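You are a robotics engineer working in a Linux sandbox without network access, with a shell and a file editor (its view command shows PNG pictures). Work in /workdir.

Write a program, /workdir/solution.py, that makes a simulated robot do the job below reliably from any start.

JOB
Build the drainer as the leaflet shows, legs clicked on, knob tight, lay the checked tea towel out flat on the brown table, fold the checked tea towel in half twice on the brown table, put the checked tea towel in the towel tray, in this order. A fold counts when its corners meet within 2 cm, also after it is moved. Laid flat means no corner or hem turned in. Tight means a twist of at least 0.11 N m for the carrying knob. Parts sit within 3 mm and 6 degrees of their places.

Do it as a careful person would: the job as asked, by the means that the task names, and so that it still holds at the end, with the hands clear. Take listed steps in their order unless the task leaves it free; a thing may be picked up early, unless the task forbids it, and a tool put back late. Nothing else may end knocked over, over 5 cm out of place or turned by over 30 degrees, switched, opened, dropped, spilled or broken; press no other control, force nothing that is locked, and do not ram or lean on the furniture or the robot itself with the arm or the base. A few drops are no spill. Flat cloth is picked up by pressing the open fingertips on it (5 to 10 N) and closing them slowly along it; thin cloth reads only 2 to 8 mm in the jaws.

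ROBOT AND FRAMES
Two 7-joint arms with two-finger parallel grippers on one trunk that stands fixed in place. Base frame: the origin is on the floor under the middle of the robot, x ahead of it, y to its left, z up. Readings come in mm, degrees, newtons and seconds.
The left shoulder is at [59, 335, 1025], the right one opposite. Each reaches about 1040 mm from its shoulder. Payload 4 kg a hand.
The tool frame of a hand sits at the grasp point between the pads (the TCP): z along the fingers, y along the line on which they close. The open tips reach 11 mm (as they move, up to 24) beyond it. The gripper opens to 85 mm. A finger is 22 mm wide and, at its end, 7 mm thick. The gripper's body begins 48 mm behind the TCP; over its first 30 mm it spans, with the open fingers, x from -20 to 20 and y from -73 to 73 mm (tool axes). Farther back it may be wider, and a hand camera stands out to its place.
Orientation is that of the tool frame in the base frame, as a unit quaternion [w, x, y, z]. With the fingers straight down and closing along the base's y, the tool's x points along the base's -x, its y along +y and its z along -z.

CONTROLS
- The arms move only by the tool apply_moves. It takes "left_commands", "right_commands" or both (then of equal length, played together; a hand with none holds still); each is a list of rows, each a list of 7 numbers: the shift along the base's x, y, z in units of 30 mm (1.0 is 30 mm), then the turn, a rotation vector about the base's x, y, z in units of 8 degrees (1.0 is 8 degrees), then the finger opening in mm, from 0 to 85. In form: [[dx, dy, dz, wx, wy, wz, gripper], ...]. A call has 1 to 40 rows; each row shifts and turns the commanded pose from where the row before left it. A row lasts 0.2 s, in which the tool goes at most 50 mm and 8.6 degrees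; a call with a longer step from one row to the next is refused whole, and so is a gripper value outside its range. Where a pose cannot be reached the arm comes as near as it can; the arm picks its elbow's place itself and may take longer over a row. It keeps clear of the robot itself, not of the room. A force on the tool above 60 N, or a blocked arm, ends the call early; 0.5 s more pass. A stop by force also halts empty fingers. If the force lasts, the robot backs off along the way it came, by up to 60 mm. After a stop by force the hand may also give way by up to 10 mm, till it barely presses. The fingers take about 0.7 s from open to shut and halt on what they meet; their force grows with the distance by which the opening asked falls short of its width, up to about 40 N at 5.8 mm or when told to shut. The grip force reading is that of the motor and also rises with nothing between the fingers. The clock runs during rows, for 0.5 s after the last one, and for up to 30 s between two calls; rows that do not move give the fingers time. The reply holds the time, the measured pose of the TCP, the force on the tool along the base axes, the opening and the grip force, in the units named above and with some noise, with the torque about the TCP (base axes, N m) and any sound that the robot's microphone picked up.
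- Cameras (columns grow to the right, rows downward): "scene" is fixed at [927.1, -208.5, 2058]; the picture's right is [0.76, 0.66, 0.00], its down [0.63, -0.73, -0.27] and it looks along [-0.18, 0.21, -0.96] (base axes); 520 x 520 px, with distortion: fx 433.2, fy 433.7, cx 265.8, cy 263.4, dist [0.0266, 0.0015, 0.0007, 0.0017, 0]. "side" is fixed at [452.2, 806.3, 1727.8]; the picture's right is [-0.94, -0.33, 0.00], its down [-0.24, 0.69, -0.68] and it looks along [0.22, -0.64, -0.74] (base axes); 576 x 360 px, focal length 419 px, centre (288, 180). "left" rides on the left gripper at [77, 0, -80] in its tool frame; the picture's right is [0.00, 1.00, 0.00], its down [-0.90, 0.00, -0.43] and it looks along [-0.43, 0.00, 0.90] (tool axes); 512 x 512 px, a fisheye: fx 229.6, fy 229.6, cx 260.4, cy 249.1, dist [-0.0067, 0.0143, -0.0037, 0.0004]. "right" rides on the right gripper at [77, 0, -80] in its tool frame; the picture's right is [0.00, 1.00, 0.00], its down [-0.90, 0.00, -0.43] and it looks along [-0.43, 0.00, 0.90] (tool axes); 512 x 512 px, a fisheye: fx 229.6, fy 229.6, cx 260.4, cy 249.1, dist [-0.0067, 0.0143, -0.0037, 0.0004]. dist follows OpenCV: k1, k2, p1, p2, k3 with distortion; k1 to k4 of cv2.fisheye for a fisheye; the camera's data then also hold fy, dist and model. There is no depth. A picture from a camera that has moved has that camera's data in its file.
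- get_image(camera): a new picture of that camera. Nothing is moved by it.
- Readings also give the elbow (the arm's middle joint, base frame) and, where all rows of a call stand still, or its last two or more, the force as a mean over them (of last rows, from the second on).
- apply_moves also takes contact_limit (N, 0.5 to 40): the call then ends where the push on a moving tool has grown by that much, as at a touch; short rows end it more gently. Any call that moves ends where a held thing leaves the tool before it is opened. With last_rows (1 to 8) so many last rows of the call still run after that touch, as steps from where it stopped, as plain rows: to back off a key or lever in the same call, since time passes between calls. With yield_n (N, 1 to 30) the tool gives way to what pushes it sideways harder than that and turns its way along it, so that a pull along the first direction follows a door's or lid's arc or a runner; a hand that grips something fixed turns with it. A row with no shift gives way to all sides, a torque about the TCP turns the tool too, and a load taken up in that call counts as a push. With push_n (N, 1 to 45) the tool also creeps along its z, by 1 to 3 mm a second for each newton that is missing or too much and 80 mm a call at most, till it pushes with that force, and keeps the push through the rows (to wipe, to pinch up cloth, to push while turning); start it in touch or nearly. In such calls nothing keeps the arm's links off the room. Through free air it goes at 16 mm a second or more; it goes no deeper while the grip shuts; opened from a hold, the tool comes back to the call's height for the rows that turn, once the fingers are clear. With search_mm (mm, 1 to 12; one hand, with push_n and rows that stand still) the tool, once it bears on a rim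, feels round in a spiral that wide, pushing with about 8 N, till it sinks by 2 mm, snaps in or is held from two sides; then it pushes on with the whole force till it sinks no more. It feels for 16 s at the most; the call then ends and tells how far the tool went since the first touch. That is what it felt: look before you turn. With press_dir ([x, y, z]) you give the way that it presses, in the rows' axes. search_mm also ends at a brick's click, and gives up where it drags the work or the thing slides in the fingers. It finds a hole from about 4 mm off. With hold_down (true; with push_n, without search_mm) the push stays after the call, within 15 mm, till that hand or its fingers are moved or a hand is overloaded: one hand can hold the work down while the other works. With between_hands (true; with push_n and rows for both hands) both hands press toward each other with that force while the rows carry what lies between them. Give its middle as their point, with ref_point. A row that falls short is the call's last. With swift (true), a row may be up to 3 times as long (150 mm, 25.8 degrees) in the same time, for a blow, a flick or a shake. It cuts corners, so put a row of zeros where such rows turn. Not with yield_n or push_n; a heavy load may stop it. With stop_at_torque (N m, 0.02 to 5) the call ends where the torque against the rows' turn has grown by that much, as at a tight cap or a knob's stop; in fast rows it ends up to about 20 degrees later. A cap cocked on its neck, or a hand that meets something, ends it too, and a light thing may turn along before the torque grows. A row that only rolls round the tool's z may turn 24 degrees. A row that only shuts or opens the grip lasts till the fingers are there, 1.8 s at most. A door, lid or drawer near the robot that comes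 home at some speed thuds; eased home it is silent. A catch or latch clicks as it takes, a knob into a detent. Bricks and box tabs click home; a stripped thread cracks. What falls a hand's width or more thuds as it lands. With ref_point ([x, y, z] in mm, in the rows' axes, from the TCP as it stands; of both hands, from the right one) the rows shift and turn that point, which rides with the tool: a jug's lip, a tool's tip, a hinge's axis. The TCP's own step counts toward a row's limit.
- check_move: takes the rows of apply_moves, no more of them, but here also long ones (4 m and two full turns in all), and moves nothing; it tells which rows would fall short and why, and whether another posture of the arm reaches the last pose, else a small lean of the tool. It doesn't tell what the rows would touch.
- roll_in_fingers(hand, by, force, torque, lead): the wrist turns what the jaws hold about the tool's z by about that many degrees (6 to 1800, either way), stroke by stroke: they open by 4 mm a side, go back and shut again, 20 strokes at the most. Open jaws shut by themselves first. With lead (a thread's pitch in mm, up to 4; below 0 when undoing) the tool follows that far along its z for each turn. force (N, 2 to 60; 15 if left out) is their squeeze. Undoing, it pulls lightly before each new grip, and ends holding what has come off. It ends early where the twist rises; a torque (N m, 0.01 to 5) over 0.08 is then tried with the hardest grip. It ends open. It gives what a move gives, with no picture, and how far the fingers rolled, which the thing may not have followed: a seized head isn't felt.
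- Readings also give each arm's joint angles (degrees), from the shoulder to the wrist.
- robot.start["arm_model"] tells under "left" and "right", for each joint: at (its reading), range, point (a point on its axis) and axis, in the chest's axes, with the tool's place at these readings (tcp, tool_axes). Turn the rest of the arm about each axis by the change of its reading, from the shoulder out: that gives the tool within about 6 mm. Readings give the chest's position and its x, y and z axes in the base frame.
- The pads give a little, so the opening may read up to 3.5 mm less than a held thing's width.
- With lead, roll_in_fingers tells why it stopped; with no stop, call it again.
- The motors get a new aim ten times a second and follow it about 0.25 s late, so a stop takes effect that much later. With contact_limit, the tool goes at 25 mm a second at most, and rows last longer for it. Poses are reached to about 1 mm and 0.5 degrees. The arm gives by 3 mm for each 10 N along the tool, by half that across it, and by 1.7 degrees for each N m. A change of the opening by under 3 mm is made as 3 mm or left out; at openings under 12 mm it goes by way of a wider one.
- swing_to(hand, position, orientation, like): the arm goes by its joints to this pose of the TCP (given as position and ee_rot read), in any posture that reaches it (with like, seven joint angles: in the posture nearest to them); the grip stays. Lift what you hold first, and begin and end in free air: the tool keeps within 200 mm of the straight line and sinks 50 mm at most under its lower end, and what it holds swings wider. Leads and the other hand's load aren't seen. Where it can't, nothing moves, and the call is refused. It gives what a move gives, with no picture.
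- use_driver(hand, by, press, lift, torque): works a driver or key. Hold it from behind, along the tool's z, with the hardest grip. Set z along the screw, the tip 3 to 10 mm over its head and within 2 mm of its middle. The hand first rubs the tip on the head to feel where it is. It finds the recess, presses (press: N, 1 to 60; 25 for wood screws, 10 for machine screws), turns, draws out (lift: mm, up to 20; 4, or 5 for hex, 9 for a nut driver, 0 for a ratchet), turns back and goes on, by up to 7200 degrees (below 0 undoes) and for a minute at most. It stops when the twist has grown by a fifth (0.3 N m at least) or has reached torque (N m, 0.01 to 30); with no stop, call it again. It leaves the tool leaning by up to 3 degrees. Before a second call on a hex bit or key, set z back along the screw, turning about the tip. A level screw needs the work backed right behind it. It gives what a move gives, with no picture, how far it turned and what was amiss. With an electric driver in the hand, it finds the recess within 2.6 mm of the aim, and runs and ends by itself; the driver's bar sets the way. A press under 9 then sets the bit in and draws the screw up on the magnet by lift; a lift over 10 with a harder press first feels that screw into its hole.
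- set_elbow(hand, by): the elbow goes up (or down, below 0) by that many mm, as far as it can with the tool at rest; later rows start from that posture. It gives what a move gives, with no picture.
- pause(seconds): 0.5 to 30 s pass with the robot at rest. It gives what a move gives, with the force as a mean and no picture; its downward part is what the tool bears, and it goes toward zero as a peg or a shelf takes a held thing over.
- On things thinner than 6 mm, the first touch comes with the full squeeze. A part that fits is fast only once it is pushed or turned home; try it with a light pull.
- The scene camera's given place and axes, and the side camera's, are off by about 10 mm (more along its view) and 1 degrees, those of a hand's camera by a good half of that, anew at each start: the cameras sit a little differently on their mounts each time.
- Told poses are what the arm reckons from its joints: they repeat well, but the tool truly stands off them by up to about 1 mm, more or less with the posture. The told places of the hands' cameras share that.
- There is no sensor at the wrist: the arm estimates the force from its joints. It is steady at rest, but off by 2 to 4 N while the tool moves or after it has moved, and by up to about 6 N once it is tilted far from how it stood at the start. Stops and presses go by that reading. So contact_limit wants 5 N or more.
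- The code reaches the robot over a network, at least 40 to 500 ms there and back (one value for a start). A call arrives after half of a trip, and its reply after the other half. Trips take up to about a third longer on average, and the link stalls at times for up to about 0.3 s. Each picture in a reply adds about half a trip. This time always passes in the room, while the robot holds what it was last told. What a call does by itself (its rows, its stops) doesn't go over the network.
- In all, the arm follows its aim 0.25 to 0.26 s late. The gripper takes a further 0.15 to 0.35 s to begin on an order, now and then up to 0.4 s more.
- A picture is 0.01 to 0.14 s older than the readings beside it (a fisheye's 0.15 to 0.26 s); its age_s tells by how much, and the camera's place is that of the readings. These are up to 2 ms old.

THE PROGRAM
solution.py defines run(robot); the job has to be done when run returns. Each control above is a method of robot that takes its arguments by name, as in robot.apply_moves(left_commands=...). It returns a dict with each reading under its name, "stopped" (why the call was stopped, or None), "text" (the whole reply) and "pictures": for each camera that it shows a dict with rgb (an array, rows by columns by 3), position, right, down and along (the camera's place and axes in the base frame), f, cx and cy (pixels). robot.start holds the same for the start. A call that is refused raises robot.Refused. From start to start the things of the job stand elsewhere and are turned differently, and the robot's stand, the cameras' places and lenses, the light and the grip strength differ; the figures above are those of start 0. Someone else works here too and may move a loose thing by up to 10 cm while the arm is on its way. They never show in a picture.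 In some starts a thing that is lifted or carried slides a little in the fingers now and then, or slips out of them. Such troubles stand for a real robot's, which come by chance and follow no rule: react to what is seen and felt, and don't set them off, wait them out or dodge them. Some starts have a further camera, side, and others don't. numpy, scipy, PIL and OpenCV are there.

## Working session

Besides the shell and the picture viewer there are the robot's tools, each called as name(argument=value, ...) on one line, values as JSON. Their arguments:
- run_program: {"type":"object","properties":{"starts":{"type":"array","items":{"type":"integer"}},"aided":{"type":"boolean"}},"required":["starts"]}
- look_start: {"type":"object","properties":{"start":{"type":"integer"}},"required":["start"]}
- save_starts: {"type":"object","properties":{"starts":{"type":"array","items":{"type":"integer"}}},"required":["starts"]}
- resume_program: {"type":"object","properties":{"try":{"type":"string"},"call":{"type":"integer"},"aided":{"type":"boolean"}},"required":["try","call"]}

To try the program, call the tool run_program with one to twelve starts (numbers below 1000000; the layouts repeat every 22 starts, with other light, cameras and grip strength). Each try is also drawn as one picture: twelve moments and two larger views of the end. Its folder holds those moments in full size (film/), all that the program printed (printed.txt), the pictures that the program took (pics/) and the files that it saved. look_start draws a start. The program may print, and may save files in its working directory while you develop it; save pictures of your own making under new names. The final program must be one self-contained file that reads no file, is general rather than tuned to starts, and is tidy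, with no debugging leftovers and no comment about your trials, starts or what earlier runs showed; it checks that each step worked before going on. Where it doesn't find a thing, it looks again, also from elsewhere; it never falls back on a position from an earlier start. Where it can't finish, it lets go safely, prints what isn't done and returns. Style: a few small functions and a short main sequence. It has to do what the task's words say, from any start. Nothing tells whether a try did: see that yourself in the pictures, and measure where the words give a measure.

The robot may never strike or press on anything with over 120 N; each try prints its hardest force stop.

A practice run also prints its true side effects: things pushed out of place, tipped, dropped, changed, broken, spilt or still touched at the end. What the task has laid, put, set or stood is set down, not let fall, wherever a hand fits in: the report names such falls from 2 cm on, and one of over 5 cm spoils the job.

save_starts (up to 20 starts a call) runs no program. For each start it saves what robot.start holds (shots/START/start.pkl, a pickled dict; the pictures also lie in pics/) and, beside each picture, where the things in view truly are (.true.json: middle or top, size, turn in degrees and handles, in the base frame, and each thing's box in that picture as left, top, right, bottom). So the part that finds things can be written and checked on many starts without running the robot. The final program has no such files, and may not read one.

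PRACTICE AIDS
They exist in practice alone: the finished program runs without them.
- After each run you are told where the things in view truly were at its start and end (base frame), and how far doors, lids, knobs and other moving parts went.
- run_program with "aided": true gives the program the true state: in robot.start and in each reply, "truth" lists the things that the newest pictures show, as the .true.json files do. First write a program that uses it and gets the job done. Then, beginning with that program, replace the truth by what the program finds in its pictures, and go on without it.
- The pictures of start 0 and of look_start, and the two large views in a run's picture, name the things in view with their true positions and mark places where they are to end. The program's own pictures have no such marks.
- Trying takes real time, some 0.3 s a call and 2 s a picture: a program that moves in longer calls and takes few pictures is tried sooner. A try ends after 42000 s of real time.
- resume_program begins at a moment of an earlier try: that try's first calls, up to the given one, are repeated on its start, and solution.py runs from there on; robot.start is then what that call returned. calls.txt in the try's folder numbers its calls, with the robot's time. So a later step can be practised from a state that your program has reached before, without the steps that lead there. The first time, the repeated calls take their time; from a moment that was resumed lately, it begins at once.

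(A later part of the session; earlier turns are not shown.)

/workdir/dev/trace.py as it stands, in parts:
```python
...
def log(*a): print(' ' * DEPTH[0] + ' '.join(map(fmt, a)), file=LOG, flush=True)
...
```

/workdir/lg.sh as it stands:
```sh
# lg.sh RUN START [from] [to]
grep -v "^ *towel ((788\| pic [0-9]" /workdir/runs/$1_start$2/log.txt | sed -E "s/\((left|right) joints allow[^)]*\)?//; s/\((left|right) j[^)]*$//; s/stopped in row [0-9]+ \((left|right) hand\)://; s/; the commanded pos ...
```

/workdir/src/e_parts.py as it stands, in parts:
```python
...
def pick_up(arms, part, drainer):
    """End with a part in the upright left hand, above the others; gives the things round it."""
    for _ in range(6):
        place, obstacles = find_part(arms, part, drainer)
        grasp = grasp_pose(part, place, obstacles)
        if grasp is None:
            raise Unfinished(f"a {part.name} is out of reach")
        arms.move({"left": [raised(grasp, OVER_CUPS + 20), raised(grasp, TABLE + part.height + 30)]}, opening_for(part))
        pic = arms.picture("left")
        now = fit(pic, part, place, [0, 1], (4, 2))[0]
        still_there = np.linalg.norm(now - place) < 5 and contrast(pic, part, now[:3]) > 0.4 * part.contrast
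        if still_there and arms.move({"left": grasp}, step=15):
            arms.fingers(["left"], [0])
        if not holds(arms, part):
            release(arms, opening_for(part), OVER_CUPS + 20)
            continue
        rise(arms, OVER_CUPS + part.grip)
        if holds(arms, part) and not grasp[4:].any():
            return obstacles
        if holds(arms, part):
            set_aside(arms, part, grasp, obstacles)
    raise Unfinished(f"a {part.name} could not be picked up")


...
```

```bash
cd /workdir && sh lg.sh 021 133 | sed -n '/#87 /,/#92 /p' | cut -c1-210; echo; sh lg.sh 021 133 | sed -n '/#129 /,/#134 /p' | cut -c1-210; echo; for s in 138 145 148; do sh lg.sh 021 $s | tail -32 | grep -vE "^  File|^    [a-z]|\^\^" | tail -8 | cut -c1-250; grep -E "^  File" runs/021_start$s/log.txt | sed 's/.*in //' | tr '\n' ' '; echo; done
```

```text
   #87 177s l [783.7,244,767.5] w 5.2/8 F [-0.5,-2.1,8] {push_n:8,press_dir:(0,0,-1)}
   #87 177s r [790.8,-198.3,767.2] w 2.3/37 F [-1.5,3.8,7.7] {push_n:8,press_dir:(0,0,-1)}
   #88 178s l [781.4,242.7,780.6] w 4.8/7 F [0.6,-3.2,1.4]
   #88 178s r [788.8,-199.7,779.4] w 2.3/37 F [-2,2.5,0.5]
   TRUE gather ((800,263,741),(809,-210,741),(493,-216,739),(473,256,745)) top 768 open 0.82 gaps (473,568,316,327,574,472)
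  < pinch True
 < take_corners {left:0,right:0}
 > draw_over_table   {left:0,right:0} 1
  #90 180s l [782,242.7,840.5] w 4.8/7 F [-1.4,-3.5,0.3]
  #90 180s r [789,-200,839.6] w 2.3/37 F [-0.4,4.5,-1.6]
  #91 182s l [722.3,210,969.5] w 0.0/30 F [-1.8,-0.4,1]   the held thing left the tool
  #91 182s r [726.3,-185.6,968.4] w 2.3/37 F [-2.1,0,0.2]   the held thing left the tool
  TRUE carry_between ((852,188,741),(748,-192,929),(482,-256,736),(520,233,756)) top 958 open 0.75 gaps (436,577,334,335,512,490)
 < draw_over_table False
 > string_out
  #93 186s l [516.5,398.7,1019.9] w 85.3/0 F [0.3,-0.2,0.6]
  #94 192s r [741.1,-171.2,778.9] w 2.3/37 F [-1.7,0.4,3.2]
  #95 194s r [740.1,-171.3,778.3] w 40.3/0 F [-1.4,0,-0.3]
  #96 195s r [740.1,-171,848.8] w 40.3/0 F [-1,-0.1,-1.6]
 #97 197s l [550.6,148.3,1019.5] w 85.3/0 F [0.1,-0.1,0.9]
 #97 197s r [551,-152.2,1020] w 85.3/0 F [-0.3,0.2,0]
 TRUE survey ((903,207,741),(739,-199,741),(776,-67,741),(531,205,744)) top 816 open 0.47 gaps (437,302,137,372,454,366)
 = lies_flat False
 > take_corners   <198000> 1
  = best_spot [888,176]
  = best_spot [746,-160]
  > pinch  {left:[888,176,744.6,181.2,25,0.5],right:[746,-160,742.3,-178.8,12,0.3]} [737.7,71.4] 32
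   #103 205s l [877.1,176.4,790.3] w 31.9/0 F [-1.8,1.6,1]
   #103 205s r [740.3,-160.1,790.2] w 31.9/0 F [-0.7,1.8,1.1]
   #104 206s l [877.5,176.6,768.4] w 31.9/0 F [-1.2,0.5,1.8] {contact_limit:8}
   #104 206s r [740.1,-159.6,768.1] w 31.9/0 F [-0.8,0.4,1.7] {contact_limit:8}
   #105 211s l [878.8,176.4,768.1] w 2.1/37 F [-0.9,0.3,7.7] {push_n:8,press_dir:(0,0,-1)}
   #105 211s r [741.9,-160.8,767.8] w 2.3/37 F [-1.6,-0.4,8] {push_n:8,press_dir:(0,0,-1)}
   #106 213s l [876.6,175.6,782.1] w 2.1/37 F [-0.7,0.4,1]
   #106 213s r [740.5,-160.5,781.5] w 2.3/37 F [-0.8,0.6,-0.3]
   TRUE gather ((903,182,741),(724,-188,741),(776,-67,741),(531,205,743)) top 811 open 0.46 gaps (411,279,131,372,437,366)
  < pinch True
 < take_corners {left:0,right:0}
 > draw_over_table   {left:0,right:0} 1
  #108 214s l [877.1,175.8,841.7] w 2.1/37 F [-1.9,1.1,0.6]
  #108 214s r [740.8,-160.5,841.6] w 2.3/37 F [-1.1,1.5,-0.1]
  #109 218s l [628.2,149.7,1171.7] w 2.1/37 F [-0.7,0.1,0.1]
  #109 218s r [627.3,-150.8,1171.6] w 2.3/36 F [-0.9,-0.7,-0.9]
  TRUE carry_between ((652,148,1128),(624,-168,1121),(662,-161,822),(636,190,829)) top 1161 open 0.21 gaps (317,434,301,302,462,352)
  #111 222s l [627.6,206.1,1172] w 2.1/37 F [-0.2,-2.4,1.4] {contact_limit:5}  TOUCH's lin
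  #111 222s r [627,-205.6,1171.2] w 2.3/37 F [-1.8,3.2,-0.2] {contact_limit:5}  TOUCH's lin
  = stretch 405.34
  #112 224s l [445.7,203.1,1173.1] w 2.1/37 F [-0.3,-1,0.9]
  #112 224s r [445.3,-204.4,1174] w 2.3/36 F [0,0.5,1.1]
  TRUE carry_between ((461,202,1127),(432,-226,1128),(420,-232,823),(412,251,835)) top 1164 open 0.22 gaps (428,531,305,300,560,483)
  #114 226s l [446.2,202.9,1173.2] w 2.1/37 F [-0.1,-0.7,0.7]
  #114 226s r [445.7,-204.5,1173.9] w 2.3/37 F [-0.1,0.1,1.2]
  #115 231s l [863.3,202.3,770.2] w 2.1/36 F [-1.3,-0.9,2.2]
  #115 231s r [863.8,-204.3,771.7] w 2.3/36 F [-1.9,0.1,1.4]
  TRUE carry_between ((888,219,741),(855,-236,742),(528,-274,748),(514,239,741)) top 759 open 0.96 gaps (456,610,329,374,584,513)
  #117 232s l [863.6,201.9,768.1] w 2.1/37 F [-1,1.1,3.7] {push_n:7,press_dir:(0,0,-1)}
  #117 232s r [863.7,-204,769] w 2.3/37 F [-1.7,0.2,2.6] {push_n:7,press_dir:(0,0,-1)}
  #118 234s l [862.8,221.3,765.8] w 44.1/0 F [-0.9,-0.9,1.4] {push_n:7,press_dir:(0,0,-1)}
  #118 234s r [863.1,-224.4,766.7] w 43.7/0 F [-0.9,3.3,2.7] {push_n:7,press_dir:(0,0,-1)}
  #119 235s l [862.8,221.4,765.8] w 44.1/0 F [-0.9,-0.9,1.3]
  #119 235s r [863.3,-224.4,766.8] w 43.7/0 F [-1,3.2,2.6]
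  #120 236s l [863.1,222.1,835.6] w 44.1/0 F [0,-0.3,0.2]
  #120 236s r [863.4,-225.6,836.8] w 43.7/0 F [-1.9,0.2,-0.6]
 < draw_over_table True
 #121 240s l [550.9,149.4,1019.9] w 85.3/0 F [-2.1,-0.5,0]
 #121 240s r [552.1,-150.5,1019.9] w 85.3/0 F [-2.5,-0.5,1.5]
 TRUE survey ((887,245,741),(880,-260,752),(528,-274,748),(514,239,741)) top 756 open 0.99 gaps (505,631,352,373,618,513)
 = lies_flat True
< lay_flat <198000>
> fold_lengthwise   <198000>
 > pinch  {left:[698.2,227,740,91],right:[706.8,-252,740,-89]} [702.5,-12.5] 36
  #127 248s l [698.6,227.5,787.9] w 36.3/0 F [-0.7,0.7,0]
  #127 248s r [707.2,-251.4,788.6] w 35.7/0 F [-0.9,0,1.3]
  #128 250s l [698.4,227.7,765.4] w 36.3/0 F [-1.7,-0.6,1] {contact_limit:8}
  #128 250s r [707.4,-251.7,765.5] w 35.7/0 F [-0.1,-0.5,3.1] {contact_limit:8}
  #129 259s l [700.9,226.4,765.6] w 4.0/4 F [-1.6,0.1,7.3] {push_n:8,press_dir:(0,0,-1)}
  #129 259s r [708.6,-250.9,766.3] w 3.6/6 F [-1,0.2,8.1] {push_n:8,press_dir:(0,0,-1)}
  #130 261s l [698.9,227.1,779] w 2.3/36 F [0.2,0.7,0.2]
  #130 261s r [707.2,-251.8,781.5] w 2.3/37 F [-0.1,-1.2,0.1]
  TRUE gather ((871,242,741),(869,-268,749),(552,-284,747),(529,233,741)) top 770 open 0.9 gaps (510,615,317,342,605,517)
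 < pinch True
 #132 268s l [699.6,238.6,774.6] w 2.3/37 F [-0.3,-0.2,1.8]
 #132 268s r [699.8,-240.8,773.5] w 2.3/38 F [-2,0.7,1.4]
 TRUE carry_between ((534,252,741),(528,-260,741),(545,-270,748),(526,246,741)) top 764 open 0.49 gaps (512,522,20,10,506,516)
 #134 269s l [699.2,238.7,773.7] w 16.4/0 F [-0.1,-0.4,1.2]
 #134 269s r [699.6,-240.4,773.8] w 16.4/0 F [-1.8,0.3,1.1]
 #135 270s l [699.2,238.5,844.1] w 16.4/0 F [-1,1,0.4]
 #135 270s r [699.7,-241.2,843.7] w 16.4/0 F [-0.6,1.2,-0.5]
 > string_out
#136 274s l [550.7,148.3,1020] w 84.8/0 F [-1.2,0.6,1.8]
#136 274s r [550.8,-150.1,1020.5] w 84.8/0 F [-0.5,-0.3,0.4]
TRUE survey ((534,252,741),(528,-259,741),(545,-269,749),(527,246,741)) top 754 open 0.51 gaps (511,521,21,9,505,515)
= lies_folded True
> fold_across   <198000>
 > lift_strip   <198000>
  = middle_line ([522,-3.7],[708,-3.3],0.11)
  #142 278s l [550.4,288.4,1020.1] w 84.8/0 F [0.4,-0.6,-0.4]
  #143 282s r [685.6,-2.7,785.3] w 50.0/0 F [-1.5,0.4,2]
  #144 284s r [685.4,-3,763.8] w 50.0/0 F [-1.1,-0.4,3.1] {contact_limit:8}
  #145 294s r [687.7,-2.1,766.7] w 4.0/37 F [0.5,0.3,12.3] {push_n:12,press_dir:(0,0,-1)}
  #146 295s r [684.9,-2.7,778] w 4.0/37 F [-0.7,0.1,-0.6]
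  TRUE gather ((548,243,741),(542,-246,741),(560,-254,749),(541,237,741)) top 771 open 0.48 gaps (489,497,21,9,483,491)
  #148 296s r [685.5,-2.8,766.7] w 4.0/37 F [0.4,0.7,4.4]
  #149 297s r [685.3,-2.6,766.9] w 19.9/0 F [0.5,0.8,2.9]
  #150 299s r [615.3,-3.9,778.1] w 76.9/0 F [0.2,1,1.4]
  #151 301s r [615,-3.4,756.7] w 76.9/0 F [-1.1,-0.5,1.9] {contact_limit:8}
  #152 311s r [617.5,-3.8,766.6] w 6.3/5 F [0,-1,11.1] {push_n:12,press_dir:(0,0,-1)}
  #153 312s r [614.7,-4.2,777.8] w 3.1/37 F [-0.1,0.1,-0.3]
  TRUE gather ((546,217,741),(540,-215,741),(555,-218,751),(539,207,743)) top 800 open 0.41 gaps (432,435,18,12,422,425)
  #155 314s r [614.8,-3.9,874.5] w 3.1/37 F [0.3,0.6,-1.7]
  #156 315s l [550.9,289.4,1019.8] w 84.8/0 F [-0.6,-0.6,0.2]
  TRUE survey ((539,164,741),(537,-163,741),(548,-163,751),(532,153,743)) top 890 open 0.31 gaps (327,327,14,13,316,316)
 < lift_strip True
 #160 322s r [454.3,-41.3,1043.5] w 3.1/37 F [-0.1,1,-1.4]
 #161 323s r [454.6,-41.1,1043.6] w 3.1/37 F [-0.4,0.9,-1.9]
 TRUE hang ((426,-104,787),(444,-86,788),(462,-80,799),(430,-124,814)) top 1054 open 0.06 gaps (25,44,21,33,48,56)
 #163 328s r [738.1,-41.4,777.5] w 3.1/36 F [-3.5,-0.8,4.3]
 #164 329s r [738.1,-41,776.5] w 22.1/0 F [0.3,-0.9,0]
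 #165 330s r [774.9,-41,802.2] w 22.1/0 F [-0.9,0.2,0]
#166 335s r [550.3,-41.1,1018.8] w 85.3/0 F [-0.4,0.7,1.2]
TRUE survey ((526,-127,742),(529,-115,742),(543,-116,741),(544,-140,741)) top 771 open 0.27 gaps (12,20,14,22,29,24)
= lies_folded True
> put_in_tray
 #170 338s l [515.2,400.1,1019.3] w 84.8/0 F [-0.4,-0.6,0.3]
 > shove  -20 [595.1,-20] 0 (6,20,4) 6
  #171 339s r [551.1,-19.6,1019.8] w 85.3/0 F [0.2,-0.5,0.1]
  TRUE survey ((526,-127,742),(529,-115,742),(543,-116,741),(544,-140,741)) top 771 open 0.27 gaps (12,20,14,22,29,24)
  > press_and_slide  {right:[658,-38,746,-180]} {right:[595.1,-20,740,-180]}
   #175 343s r [658.4,-37.5,782.1] w 85.3/0 F [-1.3,-0.7,0.9]
   #176 344s r [657.6,-37.6,759.8] w 85.3/0 F [-1.7,-0.5,1.8] {contact_limit:8}
   #177 348s r [599.4,-20.7,754.2] w 85.7/2 F [2,-2.6,9.9] {push_n:10,press_dir:(0,0,-1)}
   #178 349s r [594.4,-20.3,815.9] w 85.3/0 F [-0.3,0.7,0.6]
  #179 352s r [551,-19.8,1020.2] w 85.3/0 F [-2.5,0.4,1]
  TRUE survey ((468,-111,741),(472,-99,740),(485,-100,740),(486,-124,741)) top 766 open 0.26 gaps (12,20,13,22,28,24)
 < shove [[724,70],[468,56],[472,-108],[734,-108]]
 > grip_overhang   -80.00
  #183 361s r [492.1,-79.7,745.9] w 85.3/0 F [-1.8,0.3,0]
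  #184 363s r [468.7,-80.2,751] w 4.0/37 F [0,-0.2,2.7]
 TRUE grip_overhang ((469,-111,757),(471,-99,750),(484,-101,745),(485,-124,752)) top 767 open 0.26 gaps (14,21,14,21,28,24)
 #186 371s r [836.1,-484.7,1107.6] w 4.0/37 F [-0.7,0.7,0]
 #187 372s r [835.8,-485.8,1107.1] w 4.0/37 F [-0.4,0.9,-0.5]
 TRUE hang ((840,-516,1112),(837,-504,1105),(846,-506,1094),(851,-529,1099)) top 1112 open 0.09 gaps (14,21,14,21,29,24)
 #189 376s r [582.7,-486.3,780.7] w 4.0/37 F [-0.2,1,1.3]
 #190 378s r [582.6,-486.2,780.3] w 26.0/0 F [-1,0.3,0.6]
 #191 379s r [582,-485.9,850.3] w 26.0/0 F [-0.4,0.3,-1.5]
 > shove  -421.30 [698,-421.3] -0.07 (20,18,6) 10
  #192 383s r [551.1,-421.5,1019.5] w 85.3/0 F [0.7,-0.6,-0.6]
  TRUE survey ((560,-513,748),(561,-501,747),(572,-503,745),(579,-528,745)) top 775 open 0.22 gaps (12,15,11,24,32,25)
  > press_and_slide  {right:[697.5,-459,750,-180]} {right:[698,-421.3,740,-180]}
   #196 387s r [697.2,-459.6,785.9] w 85.3/0 F [-0.5,0.7,0.4]
   #197 389s r [697.2,-458.8,763.8] w 85.3/0 F [-0.9,0.9,2.8] {contact_limit:8}
   #198 392s r [700.2,-424.3,759.1] w 86.7/3 F [-1.4,-3.6,11.1] {push_n:10,press_dir:(0,0,-1)}
   #199 393s r [697.9,-421.6,814.5] w 85.3/0 F [-1.6,0.7,-0.3]   the held thing left the tool
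  #200 395s r [550.1,-421.2,1019.4] w 85.3/0 F [-0.5,-0.6,0.6]
  TRUE survey ((562,-479,747),(565,-467,747),(575,-470,745),(581,-495,745)) top 771 open 0.22 gaps (12,15,10,24,32,25)
 < shove [[824,-320],[584,-402],[564,-476],[824,-502]]

  #129 259s l [700.9,226.4,765.6] w 4.0/4 F [-1.6,0.1,7.3] {push_n:8,press_dir:(0,0,-1)}
  #129 259s r [708.6,-250.9,766.3] w 3.6/6 F [-1,0.2,8.1] {push_n:8,press_dir:(0,0,-1)}
  #130 261s l [698.9,227.1,779] w 2.3/36 F [0.2,0.7,0.2]
  #130 261s r [707.2,-251.8,781.5] w 2.3/37 F [-0.1,-1.2,0.1]
  TRUE gather ((871,242,741),(869,-268,749),(552,-284,747),(529,233,741)) top 770 open 0.9 gaps (510,615,317,342,605,517)
 < pinch True
 #132 268s l [699.6,238.6,774.6] w 2.3/37 F [-0.3,-0.2,1.8]
 #132 268s r [699.8,-240.8,773.5] w 2.3/38 F [-2,0.7,1.4]
 TRUE carry_between ((534,252,741),(528,-260,741),(545,-270,748),(526,246,741)) top 764 open 0.49 gaps (512,522,20,10,506,516)
 #134 269s l [699.2,238.7,773.7] w 16.4/0 F [-0.1,-0.4,1.2]

Refused: row 1 steps farther than a row can; nothing moved

guarded body fold_twice g lay_flat g take_heap take_hold g pinch g gather touch_down move play call call _answer 
Refused: row 1 steps farther than a row can; nothing moved

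guarded body fold_twice g lay_flat g take_heap take_hold g pinch g gather touch_down move play call call _answer 
Refused: row 1 steps farther than a row can; nothing moved

guarded body fold_twice g lay_flat g take_heap take_hold g pinch g gather touch_down move play call call _answer 
```

```bash
cd /workdir && python3 - <<'E'
import re,glob
for f in sorted(glob.glob('runs/021_start*/log.txt')):
    L=[l.strip() for l in open(f) if re.match(r' *#\d+ \d+s [lr] ',l)]
    out=[]
    for i,l in enumerate(L):
        m=re.search(r'push_n:(8|12)',l)
        if m:
            h=l.split()[2]; nxt=[x for x in L[i:] if x.split()[2]==h][:4]
            out.append(h+m.group(1)+':'+'>'.join(re.search(r' w (\S+)',x).group(1) for x in nxt))
    print(f[14:17],' '.join(o for o in out if int(re.search(r'/(\d+)',o).group(1))<25))
E
```

```text
132 
133 l8:4.8/5>2.3/37>2.3/37>2.3/37 l8:5.2/8>4.8/7>4.8/7>0.0/30 l8:4.0/4>2.3/36>2.3/37>16.4/0 r8:3.6/6>2.3/37>2.3/38>16.4/0 r12:6.3/5>3.1/37>3.1/37>3.1/37
134 
135 l8:5.4/5>2.0/37>1.7/37>1.7/37 r8:7.5/9>2.0/37>2.0/37>2.0/37 l8:7.1/6>7.1/6>7.1/6>40.1/0 r8:6.5/5>6.5/5>6.5/4>40.5/0 r12:7.1/11>5.4/4>5.4/4>19.7/0 r12:8.2/5>4.1/33>4.1/33>20.1/0
136 l8:4.8/5>2.4/43>2.4/43>2.4/43 l8:6.0/6>1.9/43>1.9/42>1.9/43 r8:6.0/8>2.4/42>2.4/43>2.4/42 l8:6.8/8>6.0/5>6.0/6>40.4/0 r8:7.9/22>3.6/43>3.6/43>3.6/43 l8:6.0/5>2.4/43>2.4/43>2.4/43 l8:3.6/5>3.6/5>3.6/4>1.9/42 r8:4.3/5>4.3/6>4.3/5>1.9/42 r8:6.5/6>4.0/43>4.0/43>4.0/43 l8:6.0/9>1.9/43>1.9/43>1.9/43
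137 r8:6.4/10>2.0/44>2.0/43>2.0/44 r8:6.0/6>0.0/30>0.0/29>40.0/0 r8:5.6/6>5.6/6>5.6/6>40.4/0 r8:7.6/12>0.4/38>0.4/39>48.4/0 r8:6.0/7>2.4/43>2.4/44>2.4/44 l8:4.8/5>4.8/5>5.2/6>2.0/44 r12:6.8/8>6.4/7>6.4/7>20.4/0 r12:8.8/6>3.6/31>3.6/31>3.6/31
138 l8:6.5/7>3.2/49>3.2/49>3.2/49 r8:6.8/8>1.6/46>1.6/46>1.6/46 r12:5.7/7>3.2/48>3.2/48>20.5/0
145 r8:5.6/6>2.0/39>2.0/39>2.0/39 l8:4.5/6>4.5/6>4.5/6>2.5/39 r12:6.4/14>5.9/13>5.9/13>19.9/0 r12:5.9/6>5.9/6>5.9/6>19.9/0 r12:6.7/5>2.8/38>2.8/39>19.9/0 r12:8.4/9>8.1/8>8.1/8>8.1/7
146 l8:4.8/6>2.1/35>1.5/35>1.5/35 l8:5.1/5>5.1/6>5.5/6>2.5/35 l8:2.9/12>2.9/12>2.9/12>15.6/0 r8:3.2/4>2.5/35>2.5/35>16.3/0 r12:7.6/5>4.0/35>4.0/35>19.9/0
147 r8:8.3/6>4.0/36>4.0/36>4.0/35 r8:2.9/12>2.9/13>2.9/13>2.9/12 l8:2.5/21>2.5/21>2.5/22>16.6/0 r12:7.6/5>4.0/40>4.0/40>20.2/0
148 l8:5.6/5>3.2/43>3.2/42>3.2/43 l8:5.9/5>6.5/6>6.5/6>39.6/0 l8:6.8/10>5.9/5>5.9/6>48.4/0 l8:5.9/8>2.9/43>2.9/43>2.9/42 r12:5.2/4>3.6/42>3.6/42>20.3/0 r12:7.2/5>4.0/43>4.0/43>4.0/43 r12:7.2/7>6.8/6>6.8/5>19.6/0 r12:6.5/6>4.0/42>4.0/43>4.0/43
151 r8:5.2/4>2.0/37>2.0/37>1.5/36 l8:6.8/5>2.0/33>2.0/33>2.0/33 r8:6.5/6>2.5/36>2.5/36>2.5/37 l8:5.5/4>2.0/37>2.0/37>2.0/38 l8:5.5/5>5.5/4>2.5/37>40.5/0 r8:6.5/6>6.0/4>6.5/6>40.5/0 l8:8.0/12>2.5/36>2.5/37>2.5/37 l8:6.0/5>6.5/6>6.5/5>40.0/0 r8:5.5/6>5.5/6>5.2/6>40.5/0 l8:5.2/4>5.2/4>5.2/4>2.0/37 r8:5.5/5>2.0/36>2.0/37>2.0/37
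```

```bash
cd /workdir && cat > cl.sh <<'E'
# cl.sh RUN START : compact cloth log
python3 - $1 $2 <<'P'
import re,sys
out=[]
for l in open(f'/workdir/runs/{sys.argv[1]}_start{sys.argv[2]}/log.txt'):
    l=l.strip()
    if m:=re.match(r'SURVEY (\d+).* sides (\S+) area (\S+) blunt (\S+)',l): out.append(f'\nS{m[1]} {m[2]} a{m[3]} b{m[4]}')
    elif m:=re.match(r'TRUE survey (\S+) top (\d+) open (\S+) gaps (\S+)',l): out.append(f'T{re.sub(r",74[0-5][)]",")",m[1])[1:-1] if len(sys.argv)<0 else ""} top{m[2]} o{m[3]} g{m[4]}')
    elif m:=re.match(r'TRUE hang.* gaps (\S+)',l): out.append('hang'+m[1])
    elif m:=re.match(r'> (take_heap|take_corners|smooth_strip|fold_lengthwise|lift_strip|grip_overhang|press_and_slide).*?(-?1)?$',l): out.append('|'+m[1].split('_')[m[1][0]=='t']+(m[2] or ''))
    elif m:=re.match(r'= stretch (\d+)',l): out.append('str'+m[1])
    elif m:=re.match(r'< (draw_over_table|lift_strip|pinch) (False|\(\))',l): out.append(m[1][:5]+'-FAIL')
    elif m:=re.match(r'#\d+ (\d+)s ([lr]) \[(\d+)\S*?,(-?\d+).* w (\S+) F.*push_n:(8|12)',l): out.append(f'{m[2]}({m[3]},{m[4]})')
    elif re.search('FORCED|UNFIN|Error|out of reach|overload|above 60',l): out.append('!!'+(l[:8]+l[l.find('out of reach')-11:][:60] if 'reach' in l else l[:60]))
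print(' '.join(out))
P
E
for s in 136 137 138 145 146 147 148 151; do echo "=== $s"; sh cl.sh 021 $s; done
```

```text
=== 136

S1 (271,110,279,87) a0.174 b0.36 T top797 o0.17 g(157,51,199,181,337,149) |heap l(789,102) r(779,-26) r(787,-28) str338 
S2 (436,329,397,285) a0.696 b0.39 T top779 o0.69 g(442,498,224,340,497,389) |corners1 l(777,190) r(765,-176) str355 
S3 (412,370,448,365) a0.852 b0.32 T top760 o0.84 g(456,553,320,373,543,397) |corners-1 l(518,153) r(532,-226) l(524,148) str372 
S4 (420,361,422,363) a0.840 b0.38 T top763 o0.84 g(466,536,294,364,529,380) |corners1 l(823,172) r(836,-178) str338 
S5 (394,366,444,374) a0.846 b0.34 T top760 o0.83 g(454,563,295,369,517,403) |corners-1 l(520,148) r(526,-235) l(526,139) str371 
S6 (414,367,420,372) a0.837 b0.40 T top761 o0.83 g(437,555,289,370,493,385) |corners1 l(827,170) r(839,-175) str337 
S7 (406,370,452,371) a0.846 b0.33 T top757 o0.84 g(428,562,291,373,504,411) |corners-1 l(524,148) r(520,-235) l(530,137) str357 
S8 (418,366,398,376) a0.834 b0.32 T top763 o0.82 g(384,553,322,361,448,357) |corners1 l(837,160) r(839,-186) str338 
S9 (410,366,456,361) a0.851 b0.33 T top763 o0.84 g(443,560,289,371,518,415) |corners-1 l(525,149) r(520,-236) !!if s.t > STATE.get('cap', 1e9): raise TimeoutError('cap') !!TimeoutError: cap
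=== 137

S1 (271,112,280,85) a0.167 b0.37 T top797 o0.17 g(157,51,199,181,337,149) |heap l(790,101) r(778,-23) str416 
S2 (484,312,498,316) a0.843 b0.31 T top756 o0.86 g(486,575,327,324,601,494) |corners1 l(786,216) r(800,-196) str404 
S3 (440,371,512,368) a0.977 b0.32 T top760 o0.96 g(421,548,370,359,632,516) |corners-1 l(528,231) r(522,-211) r(527,-207) str442 
S4 (508,366,484,341) a0.965 b0.32 T top748 o0.98 g(515,627,368,371,629,501) |corners1 l(839,208) r(820,-225) r(816,-223) r(813,-214) str421 
S5 (475,364,510,378) a0.997 b0.32 T top756 o0.99 g(496,637,374,368,617,515) |corners-1 l(519,206) r(540,-228) r(545,-220) str421 
S6 (504,366,480,365) a0.952 b0.32 T top757 o0.96 g(510,624,369,370,616,485) |corners1 l(837,202) r(811,-231) str420 
S7 (504,366,508,366) a1.001 b0.31 T top748 o0.99 g(511,632,372,370,631,511) |fold l(710,234) r(703,-244) 
S8 (504,180,512,180) a0.501 b0.31 T top752 o0.5 g(516,517,8,2,515,516) |lift r(686,0) r(616,0) 
S9 (360,177,298,292) a0.357 b0.34 T top885 o0.32 g(331,331,8,10,322,322) hang(15,22,15,14,23,26) 
S10 (248,180,252,178) a0.247 b0.35 T top761 o0.25 g(3,6,5,13,13,11) 
S11 (250,180,252,176) a0.247 b0.33 T top761 o0.25 g(3,6,5,13,13,11) |press 
S12 (248,180,254,174) a0.242 b0.33 T top753 o0.26 g(3,10,8,13,14,13) |grip !!if s.t > STATE.get('cap', 1e9): raise TimeoutError('cap') !!TimeoutError: cap
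=== 138

S1 (270,113,286,82) a0.169 b0.36 T top797 o0.17 g(158,51,201,181,338,149) |heap l(789,97) r(777,-25) str384 
S2 (502,314,436,312) a0.802 b0.34 T top781 o0.8 g(511,588,323,314,553,440) |corners1 l(779,246) r(790,-183) str418 
S3 (502,364,506,354) a0.990 b0.34 T top770 o0.98 g(507,628,360,372,623,509) |fold l(703,233) r(703,-242) 
S4 (502,178,506,180) a0.505 b0.37 T top760 o0.51 g(513,526,25,13,502,515) |lift r(688,-1) r(616,-1) 
S5 (412,165,412,215) a0.350 b0.33 T top880 o0.39 g(441,395,48,75,371,324) lift_-FAIL |smooth |press 
S6 (490,10,467,104) a0.188 b0.36 T top805 o0.22 g(447,437,20,230,235,221) |lift r(616,-56) r(604,-57) 
S7 (393,10,398,144) a0.172 b0.32 T top892 o0.18 g(353,347,13,202,241,234) hang(123,115,10,229,300,297) 
S8 (330,110,294,120) a0.231 b0.35 T top801 o0.25 g(104,116,63,224,303,271) 
S9 (324,110,302,121) a0.228 b0.37 T top801 o0.25 g(104,116,63,224,303,271) |heap !!#194 376(left hand out of reach, approached as far as the arm can: r !!#195 377(left hand out of reach, approached as far as the arm can: r l(525,-10) !!#202 389(left hand out of reach, approached as far as the arm can: r !!#203 392(left hand out of reach, approached as far as the arm can: r
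=== 145

S1 (271,114,284,87) a0.174 b0.35 T top797 o0.17 g(157,51,199,181,337,149) |heap l(785,104) r(777,-22) str405 
S2 (508,308,482,332) a0.874 b0.35 T top766 o0.88 g(512,577,311,334,607,485) |corners1 l(792,225) r(800,-209) str422 
S3 (510,368,512,362) a1.008 b0.30 T top747 o0.98 g(513,630,368,372,634,513) |fold l(708,232) r(704,-251) 
S4 (506,186,506,182) a0.502 b0.30 T top753 o0.5 g(516,514,5,4,515,513) |lift r(687,-8) r(615,-8) 
S5 (345,174,300,268) a0.332 b0.35 T top883 o0.32 g(336,334,6,10,327,325) !!FORCED UNDO |smooth |press 
S6 (514,174,514,180) a0.502 b0.34 T top756 o0.51 g(512,519,8,9,504,511) |lift r(696,-22) r(625,-23) 
S7 (375,153,406,174) a0.334 b0.37 T top885 o0.38 g(436,399,39,77,367,329) lift_-FAIL |smooth |press 
S8 (498,104,502,80) a0.301 b0.39 T top777 o0.31 g(512,504,10,3,509,501) |lift r(610,-22) r(573,-19) 
S9 (362,100,359,80) a0.216 b0.31 T top893 o0.19 g(318,308,21,3,317,307) hang(25,73,94,32,49,80) 
S10 (211,88,244,160) a0.188 b0.38 T top789 o0.19 g(23,78,101,21,38,64) 
S11 (254,72,255,108) a0.182 b0.41 T top789 o0.19 g(23,78,101,21,38,64) |heap !!#218 498(left hand out of reach, approached as far as the arm can: r !!#219 499(left hand out of reach, approached as far as the arm can: r l(746,59) !!#226 512(left hand out of reach, approached as far as the arm can: r !!#227 513(left hand out of reach, approached as far as the arm can: r
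=== 146

S1 (271,112,282,86) a0.175 b0.36 T top797 o0.17 g(157,51,199,181,337,149) |heap l(788,101) r(778,-25) str423 
S2 (510,308,502,304) a0.876 b0.35 T top756 o0.88 g(514,562,277,325,600,486) |corners1 l(791,218) r(800,-216) str420 
S3 (506,366,512,362) a1.012 b0.32 T top748 o0.99 g(513,631,368,372,634,514) |fold l(709,229) r(699,-254) 
S4 (510,184,510,182) a0.508 b0.32 T top751 o0.51 g(516,516,2,5,514,514) |lift r(684,-11) r(614,-12) 
S5 (364,182,352,283) a0.389 b0.35 T top895 o0.29 g(303,303,2,5,301,301) hang(19,27,13,11,30,35) 
S6 (254,182,256,178) a0.253 b0.31 T top757 o0.25 g(4,8,3,5,6,9) 
S7 (256,184,254,182) a0.255 b0.31 T top757 o0.25 g(4,8,3,5,6,9) |press 
S8 (256,184,248,178) a0.246 b0.30 T top757 o0.26 g(5,9,4,5,7,10) |grip hang(7,10,4,4,10,13) 
S9 (254,114,250,184) a0.217 b0.32 T top774 o0.22 g(3,8,4,4,5,6) |press 
S10 (248,184,254,114) a0.215 b0.32 T top770 o0.22 g(4,7,3,4,4,5)
=== 147
!!#3 13s l(left hand out of reach, approached as far as the arm can: r !!#3 13s r(left hand out of reach, approached as far as the arm can: r !!#9 39s l(left hand out of reach, approached as far as the arm can: r !!#9 39s r(left hand out of reach, approached as far as the arm can: r 
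S1 (267,114,280,87) a0.171 b0.37 T top797 o0.17 g(157,51,199,181,337,149) |heap l(788,102) r(779,-24) r(785,-26) str375 
S2 (506,311,416,289) a0.766 b0.37 T top773 o0.77 g(514,565,302,309,549,425) |corners1 l(777,219) r(758,-211) str420 
S3 (506,364,510,364) a1.010 b0.32 T top749 o1.0 g(511,630,370,369,631,511) |fold l(697,236) r(703,-246) 
S4 (510,184,510,182) a0.505 b0.32 T top752 o0.5 g(513,513,4,8,513,513) |lift r(686,0) r(615,0) 
S5 (330,184,337,268) a0.345 b0.34 T top896 o0.29 g(301,301,4,8,301,301) hang(22,32,11,12,13,21) 
S6 (256,184,248,182) a0.252 b0.33 T top758 o0.26 g(17,17,2,8,17,18) 
S7 (254,184,250,184) a0.254 b0.34 T top758 o0.26 g(17,17,2,8,17,18) |press 
S8 (250,186,248,180) a0.247 b0.32 T top757 o0.26 g(16,17,1,8,17,19) |grip hang(17,20,3,6,16,19) 
S9 (256,100,250,184) a0.218 b0.35 T top781 o0.22 g(15,16,2,8,13,15) |press 
S10 (250,186,256,100) a0.219 b0.36 T top780 o0.23 g(16,17,2,7,14,16)
=== 148

S1 (269,113,283,86) a0.175 b0.36 T top797 o0.17 g(157,51,199,181,337,149) |heap l(790,101) r(777,-24) str395 
S2 (508,315,440,308) a0.809 b0.33 T top765 o0.83 g(515,593,319,294,520,430) |corners1 l(783,242) r(788,-192) l(779,235) l(775,228) str420 
S3 (490,355,506,362) a0.990 b0.32 T top757 o0.98 g(495,614,367,361,629,512) |fold l(720,240) r(699,-232) 
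S4 (504,182,508,180) a0.502 b0.32 T top753 o0.5 g(514,514,2,3,514,514) |lift r(686,5) r(614,5) 
S5 (372,183,333,281) a0.373 b0.38 T top899 o0.29 g(308,307,2,3,308,307) !!FORCED UNDO |smooth |press 
S6 (510,182,512,178) a0.499 b0.31 T top752 o0.51 g(510,516,7,9,502,508) |lift r(706,2) r(637,3) 
S7 (378,184,288,275) a0.360 b0.36 T top902 o0.3 g(319,324,7,9,310,315) hang(8,14,9,15,20,22) 
S8 (230,159,258,174) a0.239 b0.39 T top784 o0.24 g(1,22,21,7,8,25) 
S9 (225,160,255,172) a0.236 b0.37 T top784 o0.24 g(1,22,21,7,8,25) |heap !!#204 391(left hand out of reach, approached as far as the arm can: r !!#205 392(left hand out of reach, approached as far as the arm can: r l(538,-4) !!#212 401(left hand out of reach, approached as far as the arm can: r !!#213 405(left hand out of reach, approached as far as the arm can: r
=== 151

S1 (271,113,282,85) a0.174 b0.36 T top797 o0.17 g(157,51,199,181,337,149) |heap l(788,104) r(776,-23) str407 
S2 (474,306,444,338) a0.782 b0.38 T top778 o0.78 g(452,540,357,287,549,429) |corners1 l(776,225) r(796,-188) str308 
S3 (364,373,450,354) a0.759 b0.30 T top765 o0.76 g(367,498,365,366,563,406) |corners-1 l(525,186) r(530,-195) r(534,-190) str371 
S4 (476,344,426,346) a0.833 b0.36 T top771 o0.82 g(478,526,349,338,586,402) |corners1 l(817,180) r(792,-245) str423 
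S5 (480,354,503,329) a0.888 b0.34 T top760 o0.87 g(476,623,339,367,584,504) |corners-1 l(540,198) r(569,-237) l(546,191) r(573,-229) str418 
S6 (500,364,440,352) a0.899 b0.35 T top769 o0.9 g(487,592,346,334,567,453) |corners1 l(813,225) r(808,-215) l(808,215) str421 
S7 (494,358,508,352) a0.940 b0.31 T top758 o0.91 g(482,618,365,357,609,511) |corners-1 l(559,227) r(543,-213) l(563,221) r(549,-209) str421 
S8 (500,364,470,364) a0.927 b0.35 T top770 o0.93 g(503,606,363,370,613,473) |corners1 l(823,229) r(809,-205) str368 
S9 (446,364,478,352) a0.885 b0.38 T top767 o0.87 g(448,568,362,369,603,468) |corners-1 !!if s.t > STATE.get('cap', 1e9): raise TimeoutError('cap') !!TimeoutError: cap
```

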